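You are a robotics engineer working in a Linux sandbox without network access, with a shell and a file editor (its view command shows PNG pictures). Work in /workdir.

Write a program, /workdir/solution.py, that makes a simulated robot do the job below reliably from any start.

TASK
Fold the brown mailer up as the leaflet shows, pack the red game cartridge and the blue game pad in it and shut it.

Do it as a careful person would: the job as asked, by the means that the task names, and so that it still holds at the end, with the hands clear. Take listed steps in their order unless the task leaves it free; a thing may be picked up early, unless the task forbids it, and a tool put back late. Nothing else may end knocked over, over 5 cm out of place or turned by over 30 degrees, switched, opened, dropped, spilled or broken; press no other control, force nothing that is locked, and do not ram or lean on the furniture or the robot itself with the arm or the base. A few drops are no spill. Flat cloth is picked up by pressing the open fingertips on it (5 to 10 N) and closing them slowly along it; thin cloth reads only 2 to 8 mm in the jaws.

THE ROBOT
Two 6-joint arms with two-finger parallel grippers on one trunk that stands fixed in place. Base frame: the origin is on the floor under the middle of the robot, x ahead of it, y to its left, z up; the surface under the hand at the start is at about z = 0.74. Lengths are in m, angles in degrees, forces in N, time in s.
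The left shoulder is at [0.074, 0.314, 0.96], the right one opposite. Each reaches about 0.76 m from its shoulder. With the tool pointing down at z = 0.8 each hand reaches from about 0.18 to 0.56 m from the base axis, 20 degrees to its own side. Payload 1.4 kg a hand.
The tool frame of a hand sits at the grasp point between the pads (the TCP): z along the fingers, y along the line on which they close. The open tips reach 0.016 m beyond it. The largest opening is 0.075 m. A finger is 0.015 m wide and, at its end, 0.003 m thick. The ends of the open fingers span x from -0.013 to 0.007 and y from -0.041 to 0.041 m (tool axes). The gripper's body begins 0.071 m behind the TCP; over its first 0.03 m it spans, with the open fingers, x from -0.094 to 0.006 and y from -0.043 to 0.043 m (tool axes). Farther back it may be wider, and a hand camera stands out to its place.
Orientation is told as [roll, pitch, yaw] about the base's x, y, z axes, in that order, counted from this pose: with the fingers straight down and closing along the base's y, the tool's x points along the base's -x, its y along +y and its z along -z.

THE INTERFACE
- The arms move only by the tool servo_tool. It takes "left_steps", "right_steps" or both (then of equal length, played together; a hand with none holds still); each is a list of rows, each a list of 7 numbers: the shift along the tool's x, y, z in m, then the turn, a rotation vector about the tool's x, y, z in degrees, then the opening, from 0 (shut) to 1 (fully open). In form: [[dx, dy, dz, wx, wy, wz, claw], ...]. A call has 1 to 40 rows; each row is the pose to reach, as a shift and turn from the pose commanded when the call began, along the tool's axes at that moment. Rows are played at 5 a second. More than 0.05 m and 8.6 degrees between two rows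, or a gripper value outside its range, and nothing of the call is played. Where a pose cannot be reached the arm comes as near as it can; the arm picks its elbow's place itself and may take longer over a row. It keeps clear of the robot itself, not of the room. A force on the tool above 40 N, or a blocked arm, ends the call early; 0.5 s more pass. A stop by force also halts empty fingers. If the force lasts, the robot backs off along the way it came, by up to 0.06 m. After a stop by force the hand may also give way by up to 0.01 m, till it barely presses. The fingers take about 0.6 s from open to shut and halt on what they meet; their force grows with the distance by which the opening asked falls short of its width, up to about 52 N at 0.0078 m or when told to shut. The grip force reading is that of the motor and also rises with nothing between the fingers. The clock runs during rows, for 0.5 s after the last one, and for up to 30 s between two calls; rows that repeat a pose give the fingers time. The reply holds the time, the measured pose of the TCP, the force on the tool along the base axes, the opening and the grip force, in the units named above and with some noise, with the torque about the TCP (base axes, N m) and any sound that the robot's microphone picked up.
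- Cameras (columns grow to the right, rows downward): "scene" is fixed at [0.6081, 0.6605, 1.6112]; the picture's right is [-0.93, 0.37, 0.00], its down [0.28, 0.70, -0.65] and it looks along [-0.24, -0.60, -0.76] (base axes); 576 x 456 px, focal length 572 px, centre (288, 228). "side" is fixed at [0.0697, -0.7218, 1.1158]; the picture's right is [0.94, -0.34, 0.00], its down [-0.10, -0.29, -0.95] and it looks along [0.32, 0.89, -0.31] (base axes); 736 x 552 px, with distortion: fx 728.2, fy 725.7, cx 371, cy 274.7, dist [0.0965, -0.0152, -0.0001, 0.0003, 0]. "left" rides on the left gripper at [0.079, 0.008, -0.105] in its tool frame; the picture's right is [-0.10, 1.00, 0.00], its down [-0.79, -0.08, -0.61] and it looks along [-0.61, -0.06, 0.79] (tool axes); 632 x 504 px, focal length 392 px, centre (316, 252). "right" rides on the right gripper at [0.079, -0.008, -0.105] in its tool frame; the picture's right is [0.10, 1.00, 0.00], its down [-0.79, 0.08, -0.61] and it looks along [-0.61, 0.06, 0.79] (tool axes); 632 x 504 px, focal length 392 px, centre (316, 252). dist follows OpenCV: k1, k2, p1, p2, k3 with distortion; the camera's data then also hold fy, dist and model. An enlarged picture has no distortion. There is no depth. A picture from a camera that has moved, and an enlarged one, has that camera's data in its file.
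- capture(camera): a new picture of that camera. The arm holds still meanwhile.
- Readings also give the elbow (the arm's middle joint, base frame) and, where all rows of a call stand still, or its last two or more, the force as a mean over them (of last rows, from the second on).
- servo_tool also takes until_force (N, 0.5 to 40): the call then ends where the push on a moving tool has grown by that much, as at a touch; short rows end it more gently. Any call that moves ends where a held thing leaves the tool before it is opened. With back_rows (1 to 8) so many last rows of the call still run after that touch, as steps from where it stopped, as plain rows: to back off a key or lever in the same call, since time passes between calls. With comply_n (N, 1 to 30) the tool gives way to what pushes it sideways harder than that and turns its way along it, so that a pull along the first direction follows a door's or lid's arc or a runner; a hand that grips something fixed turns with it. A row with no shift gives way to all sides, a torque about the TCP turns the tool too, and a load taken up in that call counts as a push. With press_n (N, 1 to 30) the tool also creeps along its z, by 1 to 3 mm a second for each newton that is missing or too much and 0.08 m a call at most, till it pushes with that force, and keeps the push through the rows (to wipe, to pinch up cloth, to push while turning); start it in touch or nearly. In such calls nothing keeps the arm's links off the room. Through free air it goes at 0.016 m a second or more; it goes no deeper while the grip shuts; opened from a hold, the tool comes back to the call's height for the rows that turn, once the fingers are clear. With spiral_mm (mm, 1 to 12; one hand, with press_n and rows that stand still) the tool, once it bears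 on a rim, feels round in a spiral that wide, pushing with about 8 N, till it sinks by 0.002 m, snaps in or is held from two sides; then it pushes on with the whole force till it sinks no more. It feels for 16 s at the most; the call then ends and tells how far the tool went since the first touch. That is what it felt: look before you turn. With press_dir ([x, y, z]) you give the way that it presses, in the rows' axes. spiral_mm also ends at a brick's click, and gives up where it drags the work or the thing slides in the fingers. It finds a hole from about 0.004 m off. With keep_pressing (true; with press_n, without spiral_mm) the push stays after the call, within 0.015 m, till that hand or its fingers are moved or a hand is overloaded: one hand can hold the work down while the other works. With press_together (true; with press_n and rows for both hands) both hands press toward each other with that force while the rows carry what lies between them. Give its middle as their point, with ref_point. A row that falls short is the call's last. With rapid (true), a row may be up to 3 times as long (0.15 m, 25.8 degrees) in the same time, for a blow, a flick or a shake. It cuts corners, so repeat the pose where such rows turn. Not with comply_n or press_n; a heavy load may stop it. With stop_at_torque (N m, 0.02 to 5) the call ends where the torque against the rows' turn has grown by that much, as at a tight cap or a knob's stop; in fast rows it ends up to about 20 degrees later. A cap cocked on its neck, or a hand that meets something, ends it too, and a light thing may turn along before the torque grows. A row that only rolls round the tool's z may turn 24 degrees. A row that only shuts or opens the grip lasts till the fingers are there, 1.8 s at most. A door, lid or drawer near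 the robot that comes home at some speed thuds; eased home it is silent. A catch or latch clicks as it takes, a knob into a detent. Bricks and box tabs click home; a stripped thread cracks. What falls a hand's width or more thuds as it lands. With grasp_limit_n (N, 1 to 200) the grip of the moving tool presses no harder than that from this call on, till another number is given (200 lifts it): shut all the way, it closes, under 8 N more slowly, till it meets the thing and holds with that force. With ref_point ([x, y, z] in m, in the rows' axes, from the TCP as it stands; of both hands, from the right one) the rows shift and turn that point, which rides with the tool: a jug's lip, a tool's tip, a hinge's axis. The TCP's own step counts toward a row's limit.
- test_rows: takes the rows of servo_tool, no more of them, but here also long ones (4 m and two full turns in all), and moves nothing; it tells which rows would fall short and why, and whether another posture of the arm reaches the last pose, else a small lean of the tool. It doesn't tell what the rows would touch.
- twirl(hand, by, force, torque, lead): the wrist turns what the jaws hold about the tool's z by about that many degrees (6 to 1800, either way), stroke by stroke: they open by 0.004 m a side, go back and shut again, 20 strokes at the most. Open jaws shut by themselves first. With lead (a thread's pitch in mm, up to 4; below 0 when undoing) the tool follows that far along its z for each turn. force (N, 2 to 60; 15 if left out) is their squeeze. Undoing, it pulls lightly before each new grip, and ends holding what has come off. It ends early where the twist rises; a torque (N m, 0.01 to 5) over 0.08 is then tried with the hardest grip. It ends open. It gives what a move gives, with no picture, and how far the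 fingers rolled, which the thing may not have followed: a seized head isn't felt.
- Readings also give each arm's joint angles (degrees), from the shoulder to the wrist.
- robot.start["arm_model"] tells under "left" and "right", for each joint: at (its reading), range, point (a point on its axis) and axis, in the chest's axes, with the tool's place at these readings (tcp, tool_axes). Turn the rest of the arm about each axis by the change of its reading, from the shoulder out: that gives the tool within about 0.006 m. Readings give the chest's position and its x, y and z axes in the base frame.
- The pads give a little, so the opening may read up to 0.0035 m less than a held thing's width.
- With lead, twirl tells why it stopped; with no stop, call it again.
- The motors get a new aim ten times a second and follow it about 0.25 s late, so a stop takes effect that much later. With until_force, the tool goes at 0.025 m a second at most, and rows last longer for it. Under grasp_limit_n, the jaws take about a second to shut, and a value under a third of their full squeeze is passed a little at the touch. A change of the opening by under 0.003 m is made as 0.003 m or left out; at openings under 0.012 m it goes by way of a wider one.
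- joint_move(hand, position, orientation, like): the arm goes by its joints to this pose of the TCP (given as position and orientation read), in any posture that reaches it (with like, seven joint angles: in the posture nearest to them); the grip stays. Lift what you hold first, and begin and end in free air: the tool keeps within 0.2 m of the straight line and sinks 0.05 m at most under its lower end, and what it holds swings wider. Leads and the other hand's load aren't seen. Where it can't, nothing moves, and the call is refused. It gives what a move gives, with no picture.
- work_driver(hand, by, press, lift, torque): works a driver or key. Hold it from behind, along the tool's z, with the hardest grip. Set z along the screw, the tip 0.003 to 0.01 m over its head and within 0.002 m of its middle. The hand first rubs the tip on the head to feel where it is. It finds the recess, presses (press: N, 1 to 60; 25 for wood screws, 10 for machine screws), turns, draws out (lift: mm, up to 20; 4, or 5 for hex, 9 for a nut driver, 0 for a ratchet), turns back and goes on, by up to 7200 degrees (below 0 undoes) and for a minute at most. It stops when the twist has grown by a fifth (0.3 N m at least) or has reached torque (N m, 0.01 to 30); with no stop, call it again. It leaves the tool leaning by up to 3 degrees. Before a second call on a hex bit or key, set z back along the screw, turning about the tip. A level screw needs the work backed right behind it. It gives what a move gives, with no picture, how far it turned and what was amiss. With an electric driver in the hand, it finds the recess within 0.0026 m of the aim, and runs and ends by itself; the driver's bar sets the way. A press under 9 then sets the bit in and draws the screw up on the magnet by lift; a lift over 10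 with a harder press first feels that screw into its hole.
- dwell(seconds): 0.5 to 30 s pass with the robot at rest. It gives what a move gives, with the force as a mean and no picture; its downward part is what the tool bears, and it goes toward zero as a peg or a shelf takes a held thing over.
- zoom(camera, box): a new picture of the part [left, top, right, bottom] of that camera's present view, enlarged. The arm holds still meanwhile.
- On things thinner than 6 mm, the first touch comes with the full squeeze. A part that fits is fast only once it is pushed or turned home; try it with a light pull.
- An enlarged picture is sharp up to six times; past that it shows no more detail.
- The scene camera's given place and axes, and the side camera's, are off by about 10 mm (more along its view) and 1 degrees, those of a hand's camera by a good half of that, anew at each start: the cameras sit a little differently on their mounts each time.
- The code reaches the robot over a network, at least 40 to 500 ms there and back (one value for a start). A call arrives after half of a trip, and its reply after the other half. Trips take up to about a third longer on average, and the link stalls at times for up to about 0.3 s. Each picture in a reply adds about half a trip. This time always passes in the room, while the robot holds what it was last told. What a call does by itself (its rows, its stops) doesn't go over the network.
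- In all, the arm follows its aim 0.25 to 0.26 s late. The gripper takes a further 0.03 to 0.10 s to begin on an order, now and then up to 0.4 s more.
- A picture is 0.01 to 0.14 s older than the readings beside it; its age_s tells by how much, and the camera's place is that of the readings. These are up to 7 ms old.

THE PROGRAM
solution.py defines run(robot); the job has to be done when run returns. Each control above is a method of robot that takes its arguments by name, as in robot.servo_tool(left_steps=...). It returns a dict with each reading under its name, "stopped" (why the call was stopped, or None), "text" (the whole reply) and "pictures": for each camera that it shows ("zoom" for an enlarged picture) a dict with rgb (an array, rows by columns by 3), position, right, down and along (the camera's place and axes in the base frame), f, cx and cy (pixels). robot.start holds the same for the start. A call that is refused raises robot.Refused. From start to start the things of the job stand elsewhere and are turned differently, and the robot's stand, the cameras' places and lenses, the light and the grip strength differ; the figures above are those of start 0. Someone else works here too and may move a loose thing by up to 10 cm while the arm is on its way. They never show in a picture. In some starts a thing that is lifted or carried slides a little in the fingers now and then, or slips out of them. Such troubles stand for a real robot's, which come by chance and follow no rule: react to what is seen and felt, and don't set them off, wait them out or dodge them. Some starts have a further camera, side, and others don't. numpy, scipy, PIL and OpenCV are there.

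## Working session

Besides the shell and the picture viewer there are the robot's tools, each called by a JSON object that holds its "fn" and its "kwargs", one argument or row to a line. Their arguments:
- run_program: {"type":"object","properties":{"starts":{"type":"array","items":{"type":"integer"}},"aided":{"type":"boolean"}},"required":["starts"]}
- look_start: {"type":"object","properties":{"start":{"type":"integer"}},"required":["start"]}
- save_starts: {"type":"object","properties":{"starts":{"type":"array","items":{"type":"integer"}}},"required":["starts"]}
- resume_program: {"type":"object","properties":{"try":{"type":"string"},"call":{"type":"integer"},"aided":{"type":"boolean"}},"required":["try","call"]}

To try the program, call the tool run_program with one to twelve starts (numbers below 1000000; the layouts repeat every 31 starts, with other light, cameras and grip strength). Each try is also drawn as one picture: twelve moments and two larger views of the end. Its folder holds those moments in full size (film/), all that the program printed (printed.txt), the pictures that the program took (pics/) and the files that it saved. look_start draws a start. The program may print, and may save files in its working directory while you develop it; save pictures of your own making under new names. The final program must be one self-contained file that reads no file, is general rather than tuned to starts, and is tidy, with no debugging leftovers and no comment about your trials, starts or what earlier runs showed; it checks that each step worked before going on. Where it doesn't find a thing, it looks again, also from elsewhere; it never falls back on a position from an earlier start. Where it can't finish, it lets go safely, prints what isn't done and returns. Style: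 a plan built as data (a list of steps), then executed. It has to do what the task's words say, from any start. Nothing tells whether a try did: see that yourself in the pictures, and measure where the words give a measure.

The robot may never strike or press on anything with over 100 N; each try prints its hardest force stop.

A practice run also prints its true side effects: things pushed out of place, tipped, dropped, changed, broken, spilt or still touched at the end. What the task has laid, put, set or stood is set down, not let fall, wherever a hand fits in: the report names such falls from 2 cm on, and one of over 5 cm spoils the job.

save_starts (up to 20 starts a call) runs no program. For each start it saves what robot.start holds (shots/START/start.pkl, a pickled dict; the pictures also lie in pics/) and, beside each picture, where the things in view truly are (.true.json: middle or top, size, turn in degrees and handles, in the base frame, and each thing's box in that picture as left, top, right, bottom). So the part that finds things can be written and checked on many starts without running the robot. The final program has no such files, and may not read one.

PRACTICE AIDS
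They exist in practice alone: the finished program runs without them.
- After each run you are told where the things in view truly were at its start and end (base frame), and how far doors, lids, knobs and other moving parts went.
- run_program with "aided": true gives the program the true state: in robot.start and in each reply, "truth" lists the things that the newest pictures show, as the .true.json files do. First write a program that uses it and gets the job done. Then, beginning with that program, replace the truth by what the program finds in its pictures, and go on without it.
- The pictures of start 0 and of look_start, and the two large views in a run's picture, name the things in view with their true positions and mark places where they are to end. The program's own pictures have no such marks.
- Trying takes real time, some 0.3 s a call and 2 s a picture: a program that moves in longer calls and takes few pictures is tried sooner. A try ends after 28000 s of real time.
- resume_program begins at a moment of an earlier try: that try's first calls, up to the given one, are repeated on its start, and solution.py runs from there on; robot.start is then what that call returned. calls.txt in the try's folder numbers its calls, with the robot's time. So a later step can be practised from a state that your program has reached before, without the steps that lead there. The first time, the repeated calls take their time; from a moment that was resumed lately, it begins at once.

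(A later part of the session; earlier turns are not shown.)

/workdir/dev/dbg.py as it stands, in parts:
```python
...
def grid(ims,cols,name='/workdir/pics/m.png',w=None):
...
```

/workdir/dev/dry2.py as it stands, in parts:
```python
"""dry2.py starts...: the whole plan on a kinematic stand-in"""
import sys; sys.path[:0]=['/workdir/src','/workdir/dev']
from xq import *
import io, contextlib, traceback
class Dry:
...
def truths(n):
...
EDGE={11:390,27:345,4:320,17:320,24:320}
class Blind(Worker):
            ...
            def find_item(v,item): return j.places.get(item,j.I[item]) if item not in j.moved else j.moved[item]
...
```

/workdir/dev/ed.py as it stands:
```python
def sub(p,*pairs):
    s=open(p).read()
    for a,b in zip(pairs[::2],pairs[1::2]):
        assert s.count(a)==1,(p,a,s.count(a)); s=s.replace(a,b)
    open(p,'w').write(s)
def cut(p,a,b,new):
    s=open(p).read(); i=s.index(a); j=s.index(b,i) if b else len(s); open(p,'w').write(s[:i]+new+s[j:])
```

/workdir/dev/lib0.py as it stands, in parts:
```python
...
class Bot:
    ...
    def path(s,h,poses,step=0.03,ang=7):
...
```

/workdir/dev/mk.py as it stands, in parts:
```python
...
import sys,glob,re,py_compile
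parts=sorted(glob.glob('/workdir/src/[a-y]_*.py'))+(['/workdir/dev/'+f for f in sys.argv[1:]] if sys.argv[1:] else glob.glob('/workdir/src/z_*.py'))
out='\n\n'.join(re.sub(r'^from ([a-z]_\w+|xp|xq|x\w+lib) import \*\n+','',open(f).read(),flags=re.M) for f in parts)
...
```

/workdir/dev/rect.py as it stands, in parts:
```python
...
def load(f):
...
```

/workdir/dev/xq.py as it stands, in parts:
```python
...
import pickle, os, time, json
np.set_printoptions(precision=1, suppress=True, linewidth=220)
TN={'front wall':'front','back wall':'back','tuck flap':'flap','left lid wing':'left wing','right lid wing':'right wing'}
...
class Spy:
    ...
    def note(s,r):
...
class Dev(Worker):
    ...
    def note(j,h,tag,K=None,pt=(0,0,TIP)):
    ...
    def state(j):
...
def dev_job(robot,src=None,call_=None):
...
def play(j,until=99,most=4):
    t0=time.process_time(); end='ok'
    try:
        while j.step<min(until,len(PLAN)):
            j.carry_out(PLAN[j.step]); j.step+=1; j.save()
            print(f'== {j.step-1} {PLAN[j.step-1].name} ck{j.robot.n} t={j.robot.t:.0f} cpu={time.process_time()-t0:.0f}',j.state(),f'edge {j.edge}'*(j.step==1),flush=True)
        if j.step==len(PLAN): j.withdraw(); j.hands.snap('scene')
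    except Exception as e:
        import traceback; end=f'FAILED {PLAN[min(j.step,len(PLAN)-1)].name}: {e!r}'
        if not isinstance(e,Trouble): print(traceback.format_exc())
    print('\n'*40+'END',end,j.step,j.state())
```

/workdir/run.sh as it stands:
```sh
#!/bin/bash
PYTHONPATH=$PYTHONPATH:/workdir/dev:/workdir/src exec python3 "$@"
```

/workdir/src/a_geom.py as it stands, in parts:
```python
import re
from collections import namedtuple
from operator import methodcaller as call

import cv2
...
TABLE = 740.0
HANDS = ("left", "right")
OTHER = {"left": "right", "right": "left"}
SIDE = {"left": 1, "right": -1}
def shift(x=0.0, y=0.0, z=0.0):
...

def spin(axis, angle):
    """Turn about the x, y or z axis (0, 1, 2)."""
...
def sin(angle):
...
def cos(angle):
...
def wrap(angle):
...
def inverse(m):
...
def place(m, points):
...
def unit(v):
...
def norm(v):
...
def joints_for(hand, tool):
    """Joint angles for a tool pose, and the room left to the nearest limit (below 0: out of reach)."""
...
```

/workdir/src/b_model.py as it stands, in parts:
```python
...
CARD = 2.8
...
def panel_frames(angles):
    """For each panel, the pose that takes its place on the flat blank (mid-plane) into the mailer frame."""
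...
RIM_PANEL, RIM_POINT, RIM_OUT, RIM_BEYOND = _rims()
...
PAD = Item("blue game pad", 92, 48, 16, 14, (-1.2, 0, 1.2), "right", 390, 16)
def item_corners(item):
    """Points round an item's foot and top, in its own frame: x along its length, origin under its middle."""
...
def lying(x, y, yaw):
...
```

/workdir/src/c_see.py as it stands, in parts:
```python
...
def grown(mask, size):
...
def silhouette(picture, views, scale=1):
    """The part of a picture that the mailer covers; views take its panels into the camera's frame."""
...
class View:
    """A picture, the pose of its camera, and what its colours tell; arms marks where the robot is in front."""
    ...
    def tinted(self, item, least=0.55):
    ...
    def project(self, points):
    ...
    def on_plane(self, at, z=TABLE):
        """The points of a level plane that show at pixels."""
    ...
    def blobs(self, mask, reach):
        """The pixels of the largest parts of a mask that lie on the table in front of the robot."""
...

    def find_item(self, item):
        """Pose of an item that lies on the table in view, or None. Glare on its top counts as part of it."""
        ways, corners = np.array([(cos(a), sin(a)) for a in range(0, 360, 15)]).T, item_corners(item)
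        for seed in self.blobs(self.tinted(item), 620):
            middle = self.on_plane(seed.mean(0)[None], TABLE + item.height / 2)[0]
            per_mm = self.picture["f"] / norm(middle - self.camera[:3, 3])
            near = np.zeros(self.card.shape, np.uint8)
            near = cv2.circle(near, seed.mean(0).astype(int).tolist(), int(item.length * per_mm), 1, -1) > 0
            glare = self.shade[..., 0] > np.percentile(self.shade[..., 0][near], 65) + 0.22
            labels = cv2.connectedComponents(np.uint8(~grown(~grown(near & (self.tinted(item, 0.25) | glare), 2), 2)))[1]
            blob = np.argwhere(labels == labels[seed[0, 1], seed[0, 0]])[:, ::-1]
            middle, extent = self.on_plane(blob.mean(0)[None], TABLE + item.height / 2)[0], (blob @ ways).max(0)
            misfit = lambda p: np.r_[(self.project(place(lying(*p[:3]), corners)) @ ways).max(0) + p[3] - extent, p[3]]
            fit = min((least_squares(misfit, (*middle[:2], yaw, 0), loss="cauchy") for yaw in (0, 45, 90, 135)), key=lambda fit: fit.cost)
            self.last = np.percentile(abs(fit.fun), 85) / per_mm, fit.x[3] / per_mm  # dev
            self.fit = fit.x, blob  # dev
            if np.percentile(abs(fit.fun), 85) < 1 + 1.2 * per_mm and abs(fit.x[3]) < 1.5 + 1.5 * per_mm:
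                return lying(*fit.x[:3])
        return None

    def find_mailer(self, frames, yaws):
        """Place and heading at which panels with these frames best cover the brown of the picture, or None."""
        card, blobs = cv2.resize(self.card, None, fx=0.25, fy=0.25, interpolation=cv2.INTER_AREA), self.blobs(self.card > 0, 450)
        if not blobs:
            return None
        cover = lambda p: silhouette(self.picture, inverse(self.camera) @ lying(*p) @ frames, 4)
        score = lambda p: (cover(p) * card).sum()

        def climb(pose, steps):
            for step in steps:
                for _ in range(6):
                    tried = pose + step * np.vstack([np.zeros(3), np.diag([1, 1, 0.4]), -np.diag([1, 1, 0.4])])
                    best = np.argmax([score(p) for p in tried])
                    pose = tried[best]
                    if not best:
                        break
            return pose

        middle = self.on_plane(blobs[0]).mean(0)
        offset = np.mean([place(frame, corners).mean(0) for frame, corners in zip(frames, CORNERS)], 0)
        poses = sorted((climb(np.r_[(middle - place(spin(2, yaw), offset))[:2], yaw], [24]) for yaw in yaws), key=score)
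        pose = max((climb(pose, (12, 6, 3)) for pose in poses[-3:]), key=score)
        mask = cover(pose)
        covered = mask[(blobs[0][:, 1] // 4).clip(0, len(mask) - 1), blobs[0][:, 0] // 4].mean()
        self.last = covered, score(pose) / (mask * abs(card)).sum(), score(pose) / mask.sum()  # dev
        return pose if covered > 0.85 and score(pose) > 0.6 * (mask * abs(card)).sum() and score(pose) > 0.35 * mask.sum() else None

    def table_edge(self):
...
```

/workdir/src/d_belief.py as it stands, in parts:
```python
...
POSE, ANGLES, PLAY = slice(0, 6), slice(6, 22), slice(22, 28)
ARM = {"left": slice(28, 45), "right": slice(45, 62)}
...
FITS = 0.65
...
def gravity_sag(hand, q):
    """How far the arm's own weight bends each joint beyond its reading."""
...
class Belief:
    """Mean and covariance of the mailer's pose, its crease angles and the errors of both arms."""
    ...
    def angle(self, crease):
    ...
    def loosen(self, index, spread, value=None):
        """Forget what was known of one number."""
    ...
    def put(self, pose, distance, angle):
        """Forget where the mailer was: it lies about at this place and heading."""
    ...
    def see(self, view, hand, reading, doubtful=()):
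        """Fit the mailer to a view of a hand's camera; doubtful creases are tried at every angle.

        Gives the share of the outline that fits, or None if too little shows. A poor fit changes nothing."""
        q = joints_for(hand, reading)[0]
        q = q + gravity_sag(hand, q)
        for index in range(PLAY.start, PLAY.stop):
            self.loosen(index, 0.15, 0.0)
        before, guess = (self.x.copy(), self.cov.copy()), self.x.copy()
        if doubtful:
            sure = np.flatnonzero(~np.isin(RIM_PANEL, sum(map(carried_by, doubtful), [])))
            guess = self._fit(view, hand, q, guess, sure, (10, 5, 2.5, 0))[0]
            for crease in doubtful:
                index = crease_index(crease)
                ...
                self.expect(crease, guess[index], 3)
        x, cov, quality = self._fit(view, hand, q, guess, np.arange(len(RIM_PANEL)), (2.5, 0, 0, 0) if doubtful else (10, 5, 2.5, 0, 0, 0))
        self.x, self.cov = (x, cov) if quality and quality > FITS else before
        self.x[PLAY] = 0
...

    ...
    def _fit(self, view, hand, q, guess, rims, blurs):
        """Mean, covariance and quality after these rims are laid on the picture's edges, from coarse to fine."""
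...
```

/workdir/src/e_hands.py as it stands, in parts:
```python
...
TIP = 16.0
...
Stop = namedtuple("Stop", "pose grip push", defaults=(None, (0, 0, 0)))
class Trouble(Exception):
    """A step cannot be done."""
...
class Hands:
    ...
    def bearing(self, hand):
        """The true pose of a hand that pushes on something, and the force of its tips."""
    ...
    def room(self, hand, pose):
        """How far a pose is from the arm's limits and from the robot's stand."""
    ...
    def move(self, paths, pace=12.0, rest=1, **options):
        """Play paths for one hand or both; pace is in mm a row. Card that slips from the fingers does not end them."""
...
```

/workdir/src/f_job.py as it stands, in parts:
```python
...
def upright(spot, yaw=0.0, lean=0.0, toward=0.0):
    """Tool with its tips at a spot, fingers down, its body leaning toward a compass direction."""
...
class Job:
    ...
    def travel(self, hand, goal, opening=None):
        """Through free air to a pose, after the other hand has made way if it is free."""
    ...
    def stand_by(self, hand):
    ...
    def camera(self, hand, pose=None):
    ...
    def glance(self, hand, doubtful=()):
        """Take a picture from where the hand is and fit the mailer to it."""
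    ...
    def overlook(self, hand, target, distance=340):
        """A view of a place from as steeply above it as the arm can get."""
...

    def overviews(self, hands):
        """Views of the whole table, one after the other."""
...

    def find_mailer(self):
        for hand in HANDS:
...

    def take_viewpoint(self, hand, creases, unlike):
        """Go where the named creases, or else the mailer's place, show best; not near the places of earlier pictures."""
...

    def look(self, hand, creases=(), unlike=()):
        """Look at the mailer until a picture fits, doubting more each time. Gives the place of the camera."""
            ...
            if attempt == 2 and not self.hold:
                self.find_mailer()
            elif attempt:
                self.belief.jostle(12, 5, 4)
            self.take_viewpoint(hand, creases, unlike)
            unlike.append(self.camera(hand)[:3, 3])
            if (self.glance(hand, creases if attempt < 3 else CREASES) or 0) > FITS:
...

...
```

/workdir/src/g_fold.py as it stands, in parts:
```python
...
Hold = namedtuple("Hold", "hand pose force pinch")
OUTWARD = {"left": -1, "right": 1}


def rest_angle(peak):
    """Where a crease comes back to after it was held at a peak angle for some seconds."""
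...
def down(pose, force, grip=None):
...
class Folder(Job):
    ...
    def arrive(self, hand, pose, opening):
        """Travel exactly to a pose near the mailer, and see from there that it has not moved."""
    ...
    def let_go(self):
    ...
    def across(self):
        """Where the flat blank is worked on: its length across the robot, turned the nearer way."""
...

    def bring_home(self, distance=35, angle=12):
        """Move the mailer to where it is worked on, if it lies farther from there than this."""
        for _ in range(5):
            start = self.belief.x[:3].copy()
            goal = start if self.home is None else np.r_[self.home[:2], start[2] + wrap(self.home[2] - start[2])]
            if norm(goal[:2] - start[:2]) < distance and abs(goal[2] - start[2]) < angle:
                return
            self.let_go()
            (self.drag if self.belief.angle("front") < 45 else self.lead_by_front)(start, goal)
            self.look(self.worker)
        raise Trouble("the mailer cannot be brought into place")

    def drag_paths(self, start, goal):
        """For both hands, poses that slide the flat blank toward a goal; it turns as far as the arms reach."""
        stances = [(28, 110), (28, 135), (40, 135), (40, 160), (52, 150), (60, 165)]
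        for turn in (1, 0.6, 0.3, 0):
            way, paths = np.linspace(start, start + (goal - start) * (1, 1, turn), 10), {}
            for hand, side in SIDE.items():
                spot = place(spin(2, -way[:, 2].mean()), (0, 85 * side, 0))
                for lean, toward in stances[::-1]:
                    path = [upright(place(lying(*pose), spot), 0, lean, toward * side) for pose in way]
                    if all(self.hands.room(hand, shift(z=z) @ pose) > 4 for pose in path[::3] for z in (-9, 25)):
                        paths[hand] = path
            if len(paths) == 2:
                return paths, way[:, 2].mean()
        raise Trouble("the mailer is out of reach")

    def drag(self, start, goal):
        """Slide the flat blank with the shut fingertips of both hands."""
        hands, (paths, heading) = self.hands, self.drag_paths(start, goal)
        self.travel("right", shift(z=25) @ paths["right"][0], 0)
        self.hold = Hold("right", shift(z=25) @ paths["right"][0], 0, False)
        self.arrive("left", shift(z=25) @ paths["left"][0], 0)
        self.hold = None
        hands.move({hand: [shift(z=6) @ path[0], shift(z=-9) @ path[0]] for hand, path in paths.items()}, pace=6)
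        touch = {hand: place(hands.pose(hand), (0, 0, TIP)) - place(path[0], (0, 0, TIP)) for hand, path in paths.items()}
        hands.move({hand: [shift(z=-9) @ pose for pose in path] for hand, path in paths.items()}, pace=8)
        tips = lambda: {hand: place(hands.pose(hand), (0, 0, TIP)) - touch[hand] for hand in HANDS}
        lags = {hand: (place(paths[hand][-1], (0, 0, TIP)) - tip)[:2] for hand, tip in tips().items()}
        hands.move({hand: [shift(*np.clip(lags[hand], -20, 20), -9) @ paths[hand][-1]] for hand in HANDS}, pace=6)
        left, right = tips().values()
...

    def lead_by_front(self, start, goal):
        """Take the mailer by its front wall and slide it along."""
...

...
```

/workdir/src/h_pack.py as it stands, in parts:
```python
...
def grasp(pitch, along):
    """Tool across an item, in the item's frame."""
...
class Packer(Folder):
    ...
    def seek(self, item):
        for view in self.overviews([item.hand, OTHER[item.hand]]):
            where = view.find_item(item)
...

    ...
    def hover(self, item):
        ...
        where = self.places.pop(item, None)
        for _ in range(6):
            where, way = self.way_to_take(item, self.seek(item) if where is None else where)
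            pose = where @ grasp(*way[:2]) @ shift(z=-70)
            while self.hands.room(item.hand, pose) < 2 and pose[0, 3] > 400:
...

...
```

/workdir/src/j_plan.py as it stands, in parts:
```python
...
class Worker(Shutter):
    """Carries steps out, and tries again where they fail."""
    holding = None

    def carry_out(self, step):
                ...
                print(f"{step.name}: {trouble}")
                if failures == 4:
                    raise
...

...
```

```bash
cd /workdir && cat > dev/w1.py <<'EOF'
import pickle,glob,sys,numpy as np
np.set_printoptions(precision=0,suppress=True)
for s,a,b in ((7,104,118),(23,66,78),(28,67,80)):
    for f in sorted(glob.glob(f'runs/048_start{s}/view*.pkl')):
        v=pickle.load(open(f,'rb'))
        if a<=v['n']<=b:
            t=v['things']['brown mailer']; print(s,v['n'],v['hand'],v['x'][:3],t['centre'],t['yaw'],'brown mailer' in v['fresh'])
EOF
./run.sh dev/w1.py; ls runs/048_start23/pics | tr '\n' ' ' | cut -c1-600
```

```text
7 105 left [363.  -1. 179.] [0.413, 0.016, 0.742] 141.0 True
7 107 left [363.  -1. 179.] [0.413, 0.016, 0.742] 141.0 True
7 110 scene [363.  -1. 179.] [0.413, 0.016, 0.742] 141.0 True
7 112 left [363.  -1. 179.] [0.413, 0.016, 0.742] 141.0 True
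7 114 left [308.  14. 139.] [0.413, 0.016, 0.742] 141.0 True
7 116 left [308.  14. 139.] [0.413, 0.016, 0.742] 141.0 True
23 67 left [367.   0. 180.] [0.422, -0.018, 0.742] -140.0 True
23 69 left [367.   0. 180.] [0.422, -0.018, 0.742] -140.0 True
23 72 scene [367.   0. 180.] [0.422, -0.018, 0.742] -140.0 True
23 74 left [488.  32. 182.] [0.422, -0.018, 0.742] -140.0 True
23 76 left [488.  32. 182.] [0.422, -0.018, 0.742] -140.0 True
28 68 left [366.   4. 178.] [0.386, -0.022, 0.742] -157.0 True
28 70 left [366.   4. 178.] [0.386, -0.022, 0.742] -157.0 True
28 73 scene [366.   4. 178.] [0.386, -0.022, 0.742] -157.0 True
28 75 left [366.   4. 178.] [0.386, -0.022, 0.742] -157.0 True
28 77 left [465. -17. 161.] [0.386, -0.022, 0.742] -157.0 True
28 79 left [465. -17. 161.] [0.386, -0.022, 0.742] -157.0 True
000_left.json 000_left.png 000_right.json 000_right.png 000_scene.json 000_scene.png 000_side.json 000_side.png 005_left.json 005_left.png 007_right.json 007_right.png 011_scene.json 011_scene.png 014_left.json 014_left.png 016_left.json 016_left.png 019_left.json 019_left.png 021_left.json 021_left.png 026_right.json 026_right.png 028_right.json 028_right.png 031_scene.json 031_scene.png 033_left.json 033_left.png 035_left.json 035_left.png 049_left.json 049_left.png 052_scene.json 052_scene.png 054_right.json 054_right.png 057_right.json 057_right.png 069_right.json 069_right.png 076_left.js
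```

```bash
cd /workdir && cat > dev/vw.py <<'EOF'
"""load(run,n) -> View, record"""
from dbg import *
from j_plan import *
import glob,json,os
def load(run,n):
    d=f'/workdir/runs/{run}'; v=pickle.load(open(f'{d}/view{n:03d}.pkl','rb'))
    ns=sorted(int(os.path.basename(f)[4:-4]) for f in glob.glob(d+'/view*.pkl'))
    ps=sorted((f for f in glob.glob(d+'/pics/*.png') if not os.path.basename(f).startswith('000')),key=lambda f:int(os.path.basename(f).split('_')[0]))
    f=ps[ns.index(n)+(len(ps)-len(ns) if len(ps)<len(ns) else 0)]; assert v['hand'] in f,(f,v['hand'])
    p=json.load(open(f[:-4]+'.json')); p['rgb']=np.array(Image.open(f).convert('RGB'))
    h,w=p['rgb'].shape[:2]
    return View(p,v['camera'],v['cast'],np.unpackbits(v['arms'])[:h*w].reshape(h,w)>0),v
def belief(v):
    b=Belief(v['mounts']); b.x,b.cov=v['x'].copy(),v['cov'].copy(); return b
EOF
cat > dev/w2.py <<'EOF'
from vw import *
ims=[]
for run,n in (('048_start23',72),('048_start7',112),('048_start28',75)):
    V,v=load(run,n); fr=panel_frames(v['x'][ANGLES]); p=V.find_mailer(fr,range(0,360,20)); print(p,V.last,v['x'][3:22])
    im=V.picture['rgb'].copy()
    if p is not None:
        m=silhouette(V.picture,inverse(V.camera)@lying(*p)@fr); cv2.drawContours(im,cv2.findContours(np.uint8(m),0,1)[0],-1,(0,255,0))
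    im[V.hidden]//=2; ims.append(cv2.resize(im,(480,380)))
for run,n in (('048_start6',40),('048_start16',28),('048_start16',33)):
    V,v=load(run,n); V.find_item(PAD); im=V.picture['rgb'].copy(); b=V.fit[1]; m=np.zeros(im.shape[:2],np.uint8); m[b[:,1],b[:,0]]=1
    cv2.drawContours(im,cv2.findContours(m,0,1)[0],-1,(0,255,0)); ims.append(cv2.resize(im,(480,380)))
grid(ims,3)
EOF
./run.sh dev/w2.py
```

```text
[487.88  32.45 181.6 ] (np.float32(0.965243), np.float32(0.71727437), np.float32(0.37246847)) [ 0.   -0.   -0.    0.31 -0.07 -0.01 -0.01  0.04 -0.01 -0.05  0.   -0.    0.01  0.   -0.01  0.11  0.07  0.06  0.  ]
[308.1   13.67 138.8 ] (np.float32(0.8892684), np.float32(0.80450696), np.float32(0.66989535)) [ 0.    0.   -0.   -0.46 -0.25  0.   -0.    0.18  1.16  1.39 -0.3  -0.14 -0.   -0.68 -0.14 -0.41  0.02  0.38 -0.  ]
[465.16 -16.51 161.2 ] (np.float32(0.8645792), np.float32(0.76294917), np.float32(0.7386695)) [ 0.   -0.    0.    0.23 -0.04 -0.01  0.    0.02 -0.01 -0.08  0.03  0.03  0.    0.   -0.06  0.17  0.1   0.09 -0.  ]
```

View /workdir/pics/m.png

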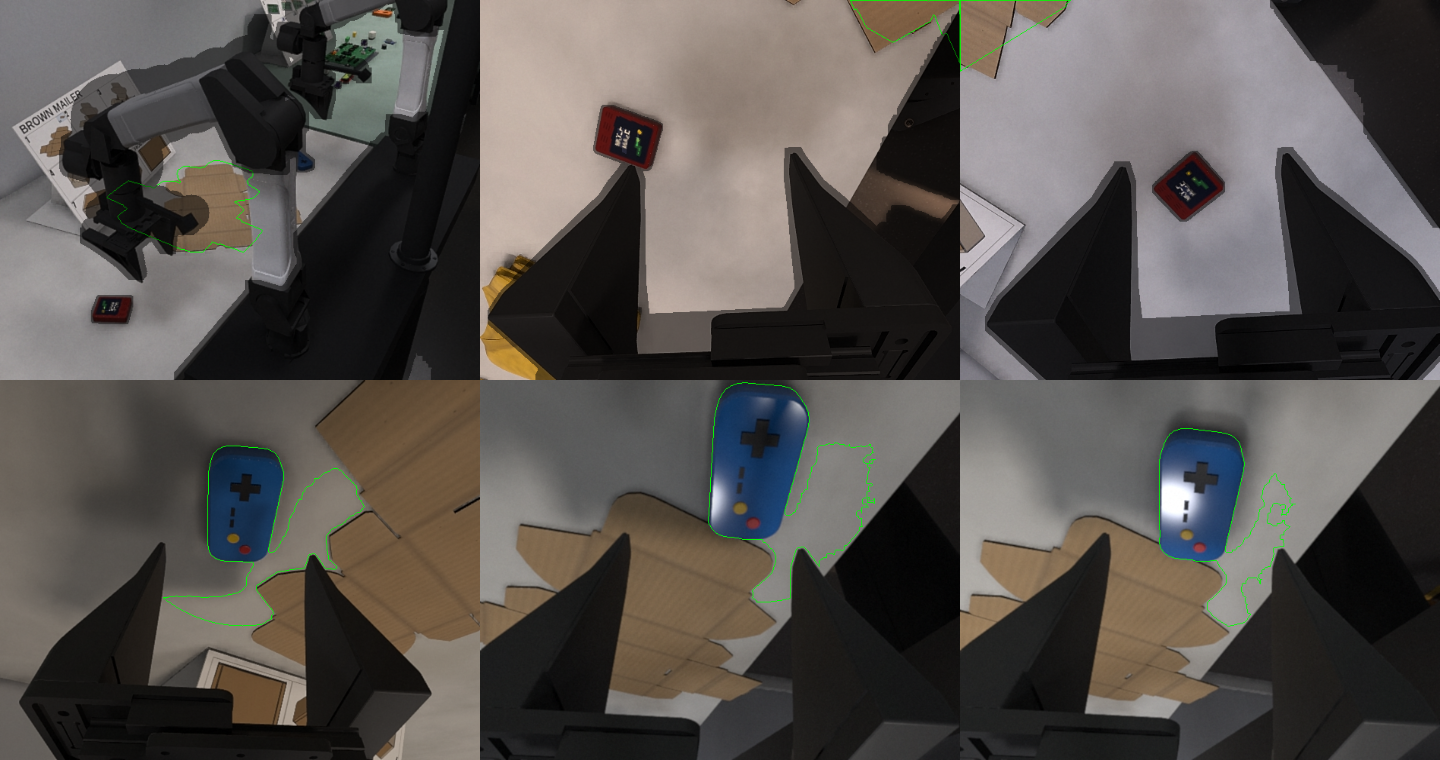

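```bash
cd /workdir/runs && sed -n '1,/== 0/p' 048_start2/printed.txt | cut -c1-110; sed -n '1,/== 0/p' 048_start16/printed.txt | cut -c1-110; grep -h "item#.* \(left\|right\) " 048_*/printed.txt | grep err | sed 's/.*err//' | tr -s ' ' | tr '\n' ' ' | cut -c1-900
```

```text
  see#11 l q0.8 d[ 9.5 12.3 -1.4] e[  0.8 -11.6   0.4]
  see#13 l q1.0 d[ 1.6  4.  -0.7] e[ 2.4 -7.6 -0.3]
  see#16 r q0.64 d[0. 0. 0.] e[ 2.4 -7.6 -0.3]
  see#18 r q0.44 d[0. 0. 0.] e[ 2.4 -7.6 -0.3]
  see#23 r q0.34 d[0. 0. 0.] e[ -8.7 -23.9   1.8]
  see#25 r q0.17 d[0. 0. 0.] e[ -8.7 -23.9   1.8] fro -0>-0~5.7(0.0) bac -0>-0~5.7(-0.0) lid -0>-0~5.7(-0.0?) 
find the mailer: the mailer does not look as it should
  see#38 l q1.0 d[ 9.2 14.4 -2.4] e[ 0.6 -9.5 -0.6]
  see#40 l q0.98 d[0.1 0.5 0.1] e[ 0.6 -9.  -0.5]
  see#43 r q0.69 d[4.4 4.9 0.8] e[ 5.  -4.2  0.3]
  see#45 r q0.99 d[-5.8 -3.6 -0.8] e[-0.8 -7.8 -0.5]
== 0 find the mailer ck46 t=107 cpu=11 [ 486. -116.  -89.]  edge 282.0
  see#11 l q0.96 d[-10.5 -12.6   1.5] e[ 4.   1.8 -0.3]
  see#13 l q0.99 d[-1.4 -0.3  0.5] e[2.5 1.5 0.2]
  see#16 r q0.9 d[-5.4 -8.2 -1.3] e[-2.9 -6.7 -1.1]
  see#18 r q0.97 d[-0.1 -0.1 -0. ] e[-2.9 -6.8 -1.2]
== 0 find the mailer ck19 t=41 cpu=3 [404. 109. 165.]  edge 224.0
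 [-11.1 2.9 0.9]  [-12.5 5.9 0.7]  [-7.2 -0. 1.8]  [-8.8 0.2 0.7]  [-8.3 -1.7 -0.4]  [-6. 8.4 0.8]  [-5.7 9.7 0.8]  [-6.6 10.6 0.4]  [3.4 7.2 1. ]  [5.1 6. 0.6]  [ 4.5 -3. -0.5]  [ 4.9 -4.1 -1.7]  [-7.7 -9.8 -1. ]  [ -7.2 -10.6 -1.5]  [ -7.5 -11. -1.1]  [ -7.8 -10.4 -1.1]  [ -7.4 -10.6 -1.3]  [ -7.6 -10.3 -1.2]  [ -7.5 -10.5 -1.3]  [ -7.7 -10.5 -1.2]  [-7.8 -9.9 -1.3]  [ -7.5 -10.4 -1.1]  [ -7.7 -10.4 -0.6]  [ -7.4 -10. -1.3]  [ -7.7 -10. -1. ]  [ -7.3 -10.8 -1.5]  [ -7.7 -10.4 -1.3]  [ -7.6 -10.9 -1.3]  [ -7.4 -10.6 -1.1]  [-8.1 -9.2 -0.9]  [ -7.4 -11. -1.4]  [ -7.3 -10.7 -0.7]  [17.3 1.4 -0.1]  [17.2 3.1 1. ]  [15.8 5. 0.4]  [22.2 -1.3 -0.5]  [22.8 0.7 0.5]  [ 2.7 -5.1 -1. ]  [ 3.8 -2.5 -1. ]  [ 5.1 -2.2 -1.6]  [-13.7 -14.9 -0.8]  [-11.1 -6.3 0.8]  [-4.9 5.4 0.5]  [-4.4 5.9 -0.3]  [-5.2 6.9 0.4]  [1.9 3.3 0. ]  [0.2 5. 0.2]  [2.7 6.1 0.2]  [ 9.3 -4.9 -0.7]  [ 9.3 -4.2 -0.8]  [ -2.1 -13
```

```bash
cd /workdir && cat > dev/w3.py <<'EOF'
from vw import *
for n in (11,16,18,23,25,43):
    V,v=load('048_start2',n); b=belief(v); h=v['hand']
    q=joints_for(h,v['reading'])[0]; q=q+gravity_sag(h,q)
    for i in range(22,28): b.loosen(i,.15,0.)
    out=[]
    for bl in ((10,5,2.5,0,0,0),(10,10,5,5,2.5,0,0,0),(20,10,5,2.5,0,0,0),(20,10,10,5,5,2.5,0,0,0)):
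        g=b.x.copy(); r=[]
        for k in range(3):
            t=time.time(); g,c,Q=b._fit(V,h,q,g,np.arange(len(RIM_PANEL)),bl); r.append(round(float(Q),2))
        out.append((r,round(time.time()-t,2)))
    print(n,h,out,g[ARM[h]][:6])
EOF
./run.sh dev/w3.py
```

```text
11 left [([0.8, 0.99, 0.99], 0.14), ([0.9, 0.99, 0.99], 0.15), ([0.99, 0.99, 0.99], 0.1), ([0.99, 0.99, 0.99], 0.14)] [-0.66 -0.51 -0.38 -1.1   1.02 -0.37]
16 right [([0.64, 0.98, 0.98], 0.08), ([0.63, 0.98, 0.98], 0.1), ([0.78, 0.98, 0.98], 0.09), ([0.78, 0.98, 0.98], 0.12)] [-2.75 -0.36 -0.35  0.8   2.32  3.67]
18 right [([0.44, 0.81, 1.0], 0.11), ([0.46, 1.0, 1.0], 0.15), ([0.85, 1.0, 1.0], 0.13), ([0.98, 1.0, 1.0], 0.17)] [-1.3  -0.43 -0.2   1.01  1.75  1.15]
23 right [([0.34, 0.91, 0.99], 0.11), ([0.71, 0.99, 0.99], 0.16), ([0.91, 0.99, 0.99], 0.13), ([0.91, 0.99, 0.99], 0.17)] [-1.36 -0.52 -0.13  1.88  1.21  1.6 ]
25 right [([0.88, 0.99, 0.99], 0.13), ([0.99, 0.99, 0.99], 0.18), ([0.99, 0.99, 0.99], 0.16), ([0.99, 0.99, 0.99], 0.21)] [-0.97 -0.44 -0.16  1.03  1.25  0.76]
43 right [([0.69, 1.0, 1.0], 0.1), ([0.71, 1.0, 1.0], 0.14), ([1.0, 1.0, 1.0], 0.12), ([1.0, 1.0, 1.0], 0.16)] [-2.48 -0.29 -0.12 -0.18  1.84  3.69]
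```

```bash
cd /workdir && cp -r src /tmp/src_ctx9 && cat > /tmp/e.py <<'EOF'
import sys; sys.path[:0]=['/workdir/dev']
from ed import *
S='/workdir/src/'
sub(S+'a_geom.py','from collections import namedtuple\n','from collections import namedtuple\nfrom itertools import permutations\n')
sub(S+'d_belief.py',
'''        x, cov, quality = self._fit(view, hand, q, guess, np.arange(len(RIM_PANEL)), (2.5, 0, 0, 0) if doubtful else (10, 5, 2.5, 0, 0, 0))
''','''        rims = np.arange(len(RIM_PANEL))
        x, cov, quality = self._fit(view, hand, q, guess, rims, (2.5, 0, 0, 0) if doubtful else (10, 5, 2.5, 0, 0, 0))
        for _ in range(2):
            if quality and quality < 0.92:
                again = self._fit(view, hand, q, x, rims, (20, 10, 5, 2.5, 0, 0, 0))
                if (again[2] or 0) < quality + 0.02:
                    break
                x, cov, quality = again
''')
cut(S+'c_see.py','    def find_item(self','    def find_mailer(self','''    def find_item(self, item):
        """Pose of an item that lies on the table in view, or None. Glare next to its colour may be part of it."""
        ways, corners = np.array([(cos(a), sin(a)) for a in range(0, 360, 15)]).T, item_corners(item)
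        for seed in self.blobs(self.tinted(item), 620):
            middle = self.on_plane(seed.mean(0)[None], TABLE + item.height / 2)[0]
            per_mm = self.picture["f"] / norm(middle - self.camera[:3, 3])
            near = np.zeros(self.card.shape, np.uint8)
            near = cv2.circle(near, seed.mean(0).astype(int).tolist(), int(item.length * per_mm), 1, -1) > 0
            glare = self.shade[..., 0] > np.percentile(self.shade[..., 0][near], 65) + 0.22
            for mask in (self.tinted(item, 0.25), self.tinted(item, 0.25) | glare):
                labels = cv2.connectedComponents(np.uint8(~grown(~grown(near & mask, 2), 2)))[1]
                blob = np.argwhere(labels == labels[seed[0, 1], seed[0, 0]])[:, ::-1]
                middle, extent = self.on_plane(blob.mean(0)[None], TABLE + item.height / 2)[0], (blob @ ways).max(0)
                misfit = lambda p: np.r_[(self.project(place(lying(*p[:3]), corners)) @ ways).max(0) + p[3] - extent, p[3]]
                fit = min((least_squares(misfit, (*middle[:2], yaw, 0), loss="cauchy") for yaw in (0, 45, 90, 135)), key=lambda fit: fit.cost)
                self.last = np.percentile(abs(fit.fun), 85) / per_mm, fit.x[3] / per_mm  # dev
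                self.fit = fit.x, blob  # dev
                if np.percentile(abs(fit.fun), 85) < 1 + 1.2 * per_mm and abs(fit.x[3]) < 1.5 + 1.5 * per_mm:
                    return lying(*fit.x[:3])
        return None

''')
sub(S+'c_see.py','''        return pose if covered > 0.85 and score(pose) > 0.6 * (mask * abs(card)).sum() and score(pose) > 0.35 * mask.sum() else None
''','''        return pose if covered > 0.85 and score(pose) > 0.7 * (mask * abs(card)).sum() and score(pose) > 0.35 * mask.sum() else None
''')
cut(S+'f_job.py','    def overviews(self','    def take_viewpoint','''    def overviews(self, hands, spots):
        """Views of the table, one after the other: by the scene camera, and by the hands at spots on their side."""
        yield self.view("scene")
        for hand in hands:
            for x, y in spots:
                yield self.overlook(hand, (x, y * SIDE[hand], TABLE))
            self.stand_by(hand)
            yield self.view("scene")

    def find_mailer(self, hand):
        """Search the table for the mailer, and make sure of it with a hand's camera."""
        self.stand_by(OTHER[hand])
        self.stand_by(hand)
        for view in self.overviews([hand, OTHER[hand]], ((420, 0), (420, 160), (560, 60))):
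            pose = view.find_mailer(panel_frames(self.belief.x[ANGLES]), range(0, 360, 20))
            if pose is not None:
                known = self.belief.x[:3].copy()
                self.belief.put(pose, 20, 3)
                self.take_viewpoint(hand, (), ())
                if (self.glance(hand) or 0) > FITS:
                    return
                self.belief.put(known, 20, 3)
        raise Trouble("the mailer is nowhere to be seen")

''')
sub(S+'f_job.py','''                self.find_mailer()
            elif attempt:''','''                self.find_mailer(hand)
            elif attempt:''','''        self.find_mailer()
        for hand in HANDS:
            self.look(hand, unlike=[self.look(hand)])
            self.stand_by(hand)
''','''        self.find_mailer("left")
        self.look("left", unlike=[self.camera("left")[:3, 3]])
        self.stand_by("left")
        self.look("right", unlike=[self.look("right")])
        self.stand_by("right")
''')
sub(S+'h_pack.py','self.overviews([item.hand, OTHER[item.hand]])','self.overviews([item.hand, OTHER[item.hand]], ((400, 290), (400, 90), (580, 290), (580, 90), (400, 450)))',
'''        for _ in range(6):
            where, way =''','''        for aside in (0, 0, 20, -20, 35, -35):
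            where, way =''','pose = where @ grasp(*way[:2]) @ shift(z=-70)','pose = where @ grasp(*way[:2]) @ shift(abs(aside), aside, -70)')
cut(S+'g_fold.py','    def bring_home(self','    def lead_by_front','''    def bring_home(self, distance=35, angle=12):
        """Move the mailer to where it is worked on, if it lies farther from there than about this."""
        for slack in (1, 1, 1, 1.3, 1.6, 2, 2):
            start = self.belief.x[:3].copy()
            goal = start if self.home is None else np.r_[self.home[:2], start[2] + wrap(self.home[2] - start[2])]
            if norm(goal[:2] - start[:2]) < slack * distance and abs(goal[2] - start[2]) < slack * angle:
                return
            self.let_go()
            (self.drag if self.belief.angle("front") < 45 else self.lead_by_front)(start, goal)
            self.look(self.worker)
        raise Trouble("the mailer cannot be brought into place")

    def ride_on(self, hand, tab, way):
        """Poses of the fingers on a tab of the flat blank as it goes its way, or None if they cannot reach."""
        for yaw, lean, toward in ((0, 28, 110), (0, 28, 135), (-60, 25, 90), (0, 40, 135), (0, 40, 160), (0, 52, 150), (0, 60, 165)):
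            path = [upright(place(lying(*pose), tab), yaw * SIDE[hand], lean, toward * SIDE[hand]) for pose in way]
            if all(self.hands.room(hand, off @ pose) > 4 for pose in path[::3] for off in (shift(-20, 0, -12), shift(z=25))):
                return path
        return None

    def drag_paths(self, start, goal):
        """For both hands, poses that slide the flat blank toward a goal; it turns as far as the arms reach."""
        for turn in (1, 0.6, 0.3, 0):
            way = np.linspace(start, start + (goal - start) * (1, 1, turn), 10)
            apart = lambda tabs: min(place(spin(2, yaw), np.subtract(*tabs))[1] for yaw in way[:, 2])
            rides = {(hand, tab): self.ride_on(hand, tab, way) for hand in HANDS for tab in TABS}
            pairs = [tabs for tabs in permutations(TABS, 2) if apart(tabs) > 130 and all(map(rides.get, zip(HANDS, tabs)))]
            if pairs:
                return {hand: rides[hand, tab] for hand, tab in zip(HANDS, max(pairs, key=apart))}, way[-1]
        raise Trouble("the mailer is out of reach")

    def drag(self, start, goal):
        """Slide the flat blank with the shut fingertips of both hands."""
        hands, (paths, goal) = self.hands, self.drag_paths(start, goal)
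        tip = lambda pose: place(pose, (0, 0, TIP)) * (1, 1, 0)
        pull = {hand: 1.5 * unit(tip(path[-1]) - tip(path[0])) - (0, 0, 5) for hand, path in paths.items()}
        self.travel("right", shift(z=25) @ paths["right"][0], 0)
        self.hold = Hold("right", shift(z=25) @ paths["right"][0], 0, False)
        self.arrive("left", shift(z=25) @ paths["left"][0], 0)
        self.hold = None
        hands.move({hand: [shift(z=4) @ path[0], down(path[0], 5)] for hand, path in paths.items()}, pace=7)
        touch = {hand: tip(hands.bearing(hand)[0]) - tip(path[0]) for hand, path in paths.items()}
        lag = lambda hand: tip(paths[hand][-1]) + touch[hand] - tip(hands.bearing(hand)[0])
        hands.move({hand: [Stop(pose, None, pull[hand]) for pose in path[1:]] for hand, path in paths.items()}, pace=10)
        lead = dict.fromkeys(HANDS, 0)
        for _ in range(3):
            self.note("left", f"drag {[lag(h)[:2] for h in HANDS]} {[hands.bearing(h)[1] for h in HANDS]} goal {goal}")  # dev
            if max(norm(lag(hand)) for hand in HANDS) > 5:
                lead = {hand: np.clip(lead[hand] + lag(hand), -25, 25) for hand in HANDS}
                hands.move({hand: [Stop(shift(*lead[hand]) @ paths[hand][-1], None, pull[hand])] for hand in HANDS}, pace=8)
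        self.belief.put(goal - (lag("left") + lag("right")) / 2, 14, 6)
        hands.move({hand: [hands.pose(hand), shift(z=40) @ hands.pose(hand)] for hand in HANDS})
        self.stand_by("right")

''')
sub(S+'g_fold.py','''OUTWARD = {"left": -1, "right": 1}
''','''OUTWARD = {"left": -1, "right": 1}
# The middles of small panels far out on the blank, by which it is dragged.
TABS = [(side * x, y, CARD) for side in (1, -1) for x, y in ((102, -78), (112, 0), (102, 78), (94, 155))]
''')
# harness: log to a file
D='/workdir/dev/xq.py'
sub(D,'np.set_printoptions(precision=1','''say=print
def print(*a,**k):
    with open('log.txt','a') as f: say(*a,file=f)
np.set_printoptions(precision=1''',"    print('\\n'*40+'END',end,j.step,j.state())","    print('END',end,j.step,j.state()); say(end[:70],j.step)")
sub('/workdir/dev/dry2.py','import io,','from builtins import print\nimport io,')
EOF
python3 /tmp/e.py && cat > dev/w4.py <<'EOF'
from dry2 import *
for n in range(31):
    T=truths(n); j=Blind(Dry(n)); t=T['brown mailer']; j.edge=EDGE.get(n,165)
    j.belief.x[:3]=t['centre'][0]*1000,t['centre'][1]*1000,t['yaw']; g=j.across(); s=j.belief.x[:3].copy(); out=[]
    for k in range(4):
        try: P,e=j.drag_paths(s,g)
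        except Trouble: out.append('X'); break
        out.append(''.join(str([int(round(a)) for a in place(inverse(lying(*s))@P[h][0],(0,0,TIP))[:2]])+'%d'%np.degrees(np.arccos(-P[h][0][2,2])) for h in HANDS).replace(' ','')); s=e
        if abs(e[2]-g[2])<1: break
    print(n,j.belief.x[:3].astype(int),*out)
EOF
time ./run.sh dev/w4.py
```

```text
0 [307  98 -77] [-94,155]25[112,0]27
1 [400  13 -31] [-94,155]25[102,-78]27
2 [ 486 -116  -89] [-94,155]40[112,0]27 [-94,155]25[102,-78]27
3 [354 161  25] [94,155]27[-102,-78]25
4 [467  50 113] [102,-78]25[-94,155]27
5 [ 294  -28 -103] [-112,0]25[94,155]25
6 [ 382 -158  -97] [-102,-78]25[94,155]25
7 [480 -96  96] [112,0]25[-94,155]27 [102,-78]25[-94,155]27
8 [ 386 -126  -73] [-94,155]25[102,-78]27
9 [ 484   60 -160] [-102,-78]27[94,155]25
10 [ 366   61 -113] [-102,-78]27[94,155]25
11 [517 -23 129] [102,-78]27[-94,155]27
12 [408 -32 -56] [-94,155]25[102,-78]27
13 [485  96 -84] [-102,78]25[102,-78]27
14 [462 -84  61] [94,155]27[-102,-78]25
15 [458  41 -47] [-94,155]25[102,-78]27
16 [404 109 165] [102,-78]25[-94,155]27
17 [480 122 126] [102,-78]25[-94,155]27
18 [394   1 -91] [-102,-78]25[94,155]25
19 [ 414 -121   15] [94,155]27[-102,-78]25
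20 [368  44  68] [94,155]25[-102,-78]25
21 [489 -10 168] [102,-78]25[-94,155]27
22 [398  50 -93] [-102,-78]27[102,78]25
23 [ 445   -7 -127] [-102,-78]27[94,155]25
24 [494 -56 158] [102,-78]25[-94,155]27
25 [378 -53 -82] [-94,155]25[102,-78]25
26 [ 461  108 -109] [-102,-78]27[102,78]25
27 [ 454   10 -149] [-102,-78]27[94,155]27
28 [ 452 -108 -103] [-102,-78]27[102,78]25
29 [303 -84 -71] [-94,155]25[102,-78]25
30 [418 -69 102] [102,-78]25[-94,155]25
real	0m15.424s
user	0m15.142s
sys	0m1.076s
```

```bash
cd /workdir && python3 - <<'EOF'
import sys; sys.path[:0]=['/workdir/dev']
from ed import *
sub('/workdir/src/j_plan.py','    holding = None\n','    holding, patience = None, 4\n','failures == 4','failures == self.patience')
EOF
cat > dev/y1.py <<'EOF'
from xq import *
def run(robot):
    j=dev_job(robot); j.teach=True; j.patience=2; play(j)
EOF
python3 dev/mk.py xq.py y1.py && ./run.sh dev/dry2.py 4 0 7
```

```text
2015 lines
0 [307.  98. -77.] t=111 pics=15 cpu=6 ['red(10, -5, 0)', 'blu(10, -5, 0)'] {'red': array([460., 380.]), 'blu': array([ 440., -340.])}
7 [480. -96.  96.] t=123 pics=16 cpu=7 ['blu(10, -5, 0)'] {'blu': array([ 400., -380.])}
```

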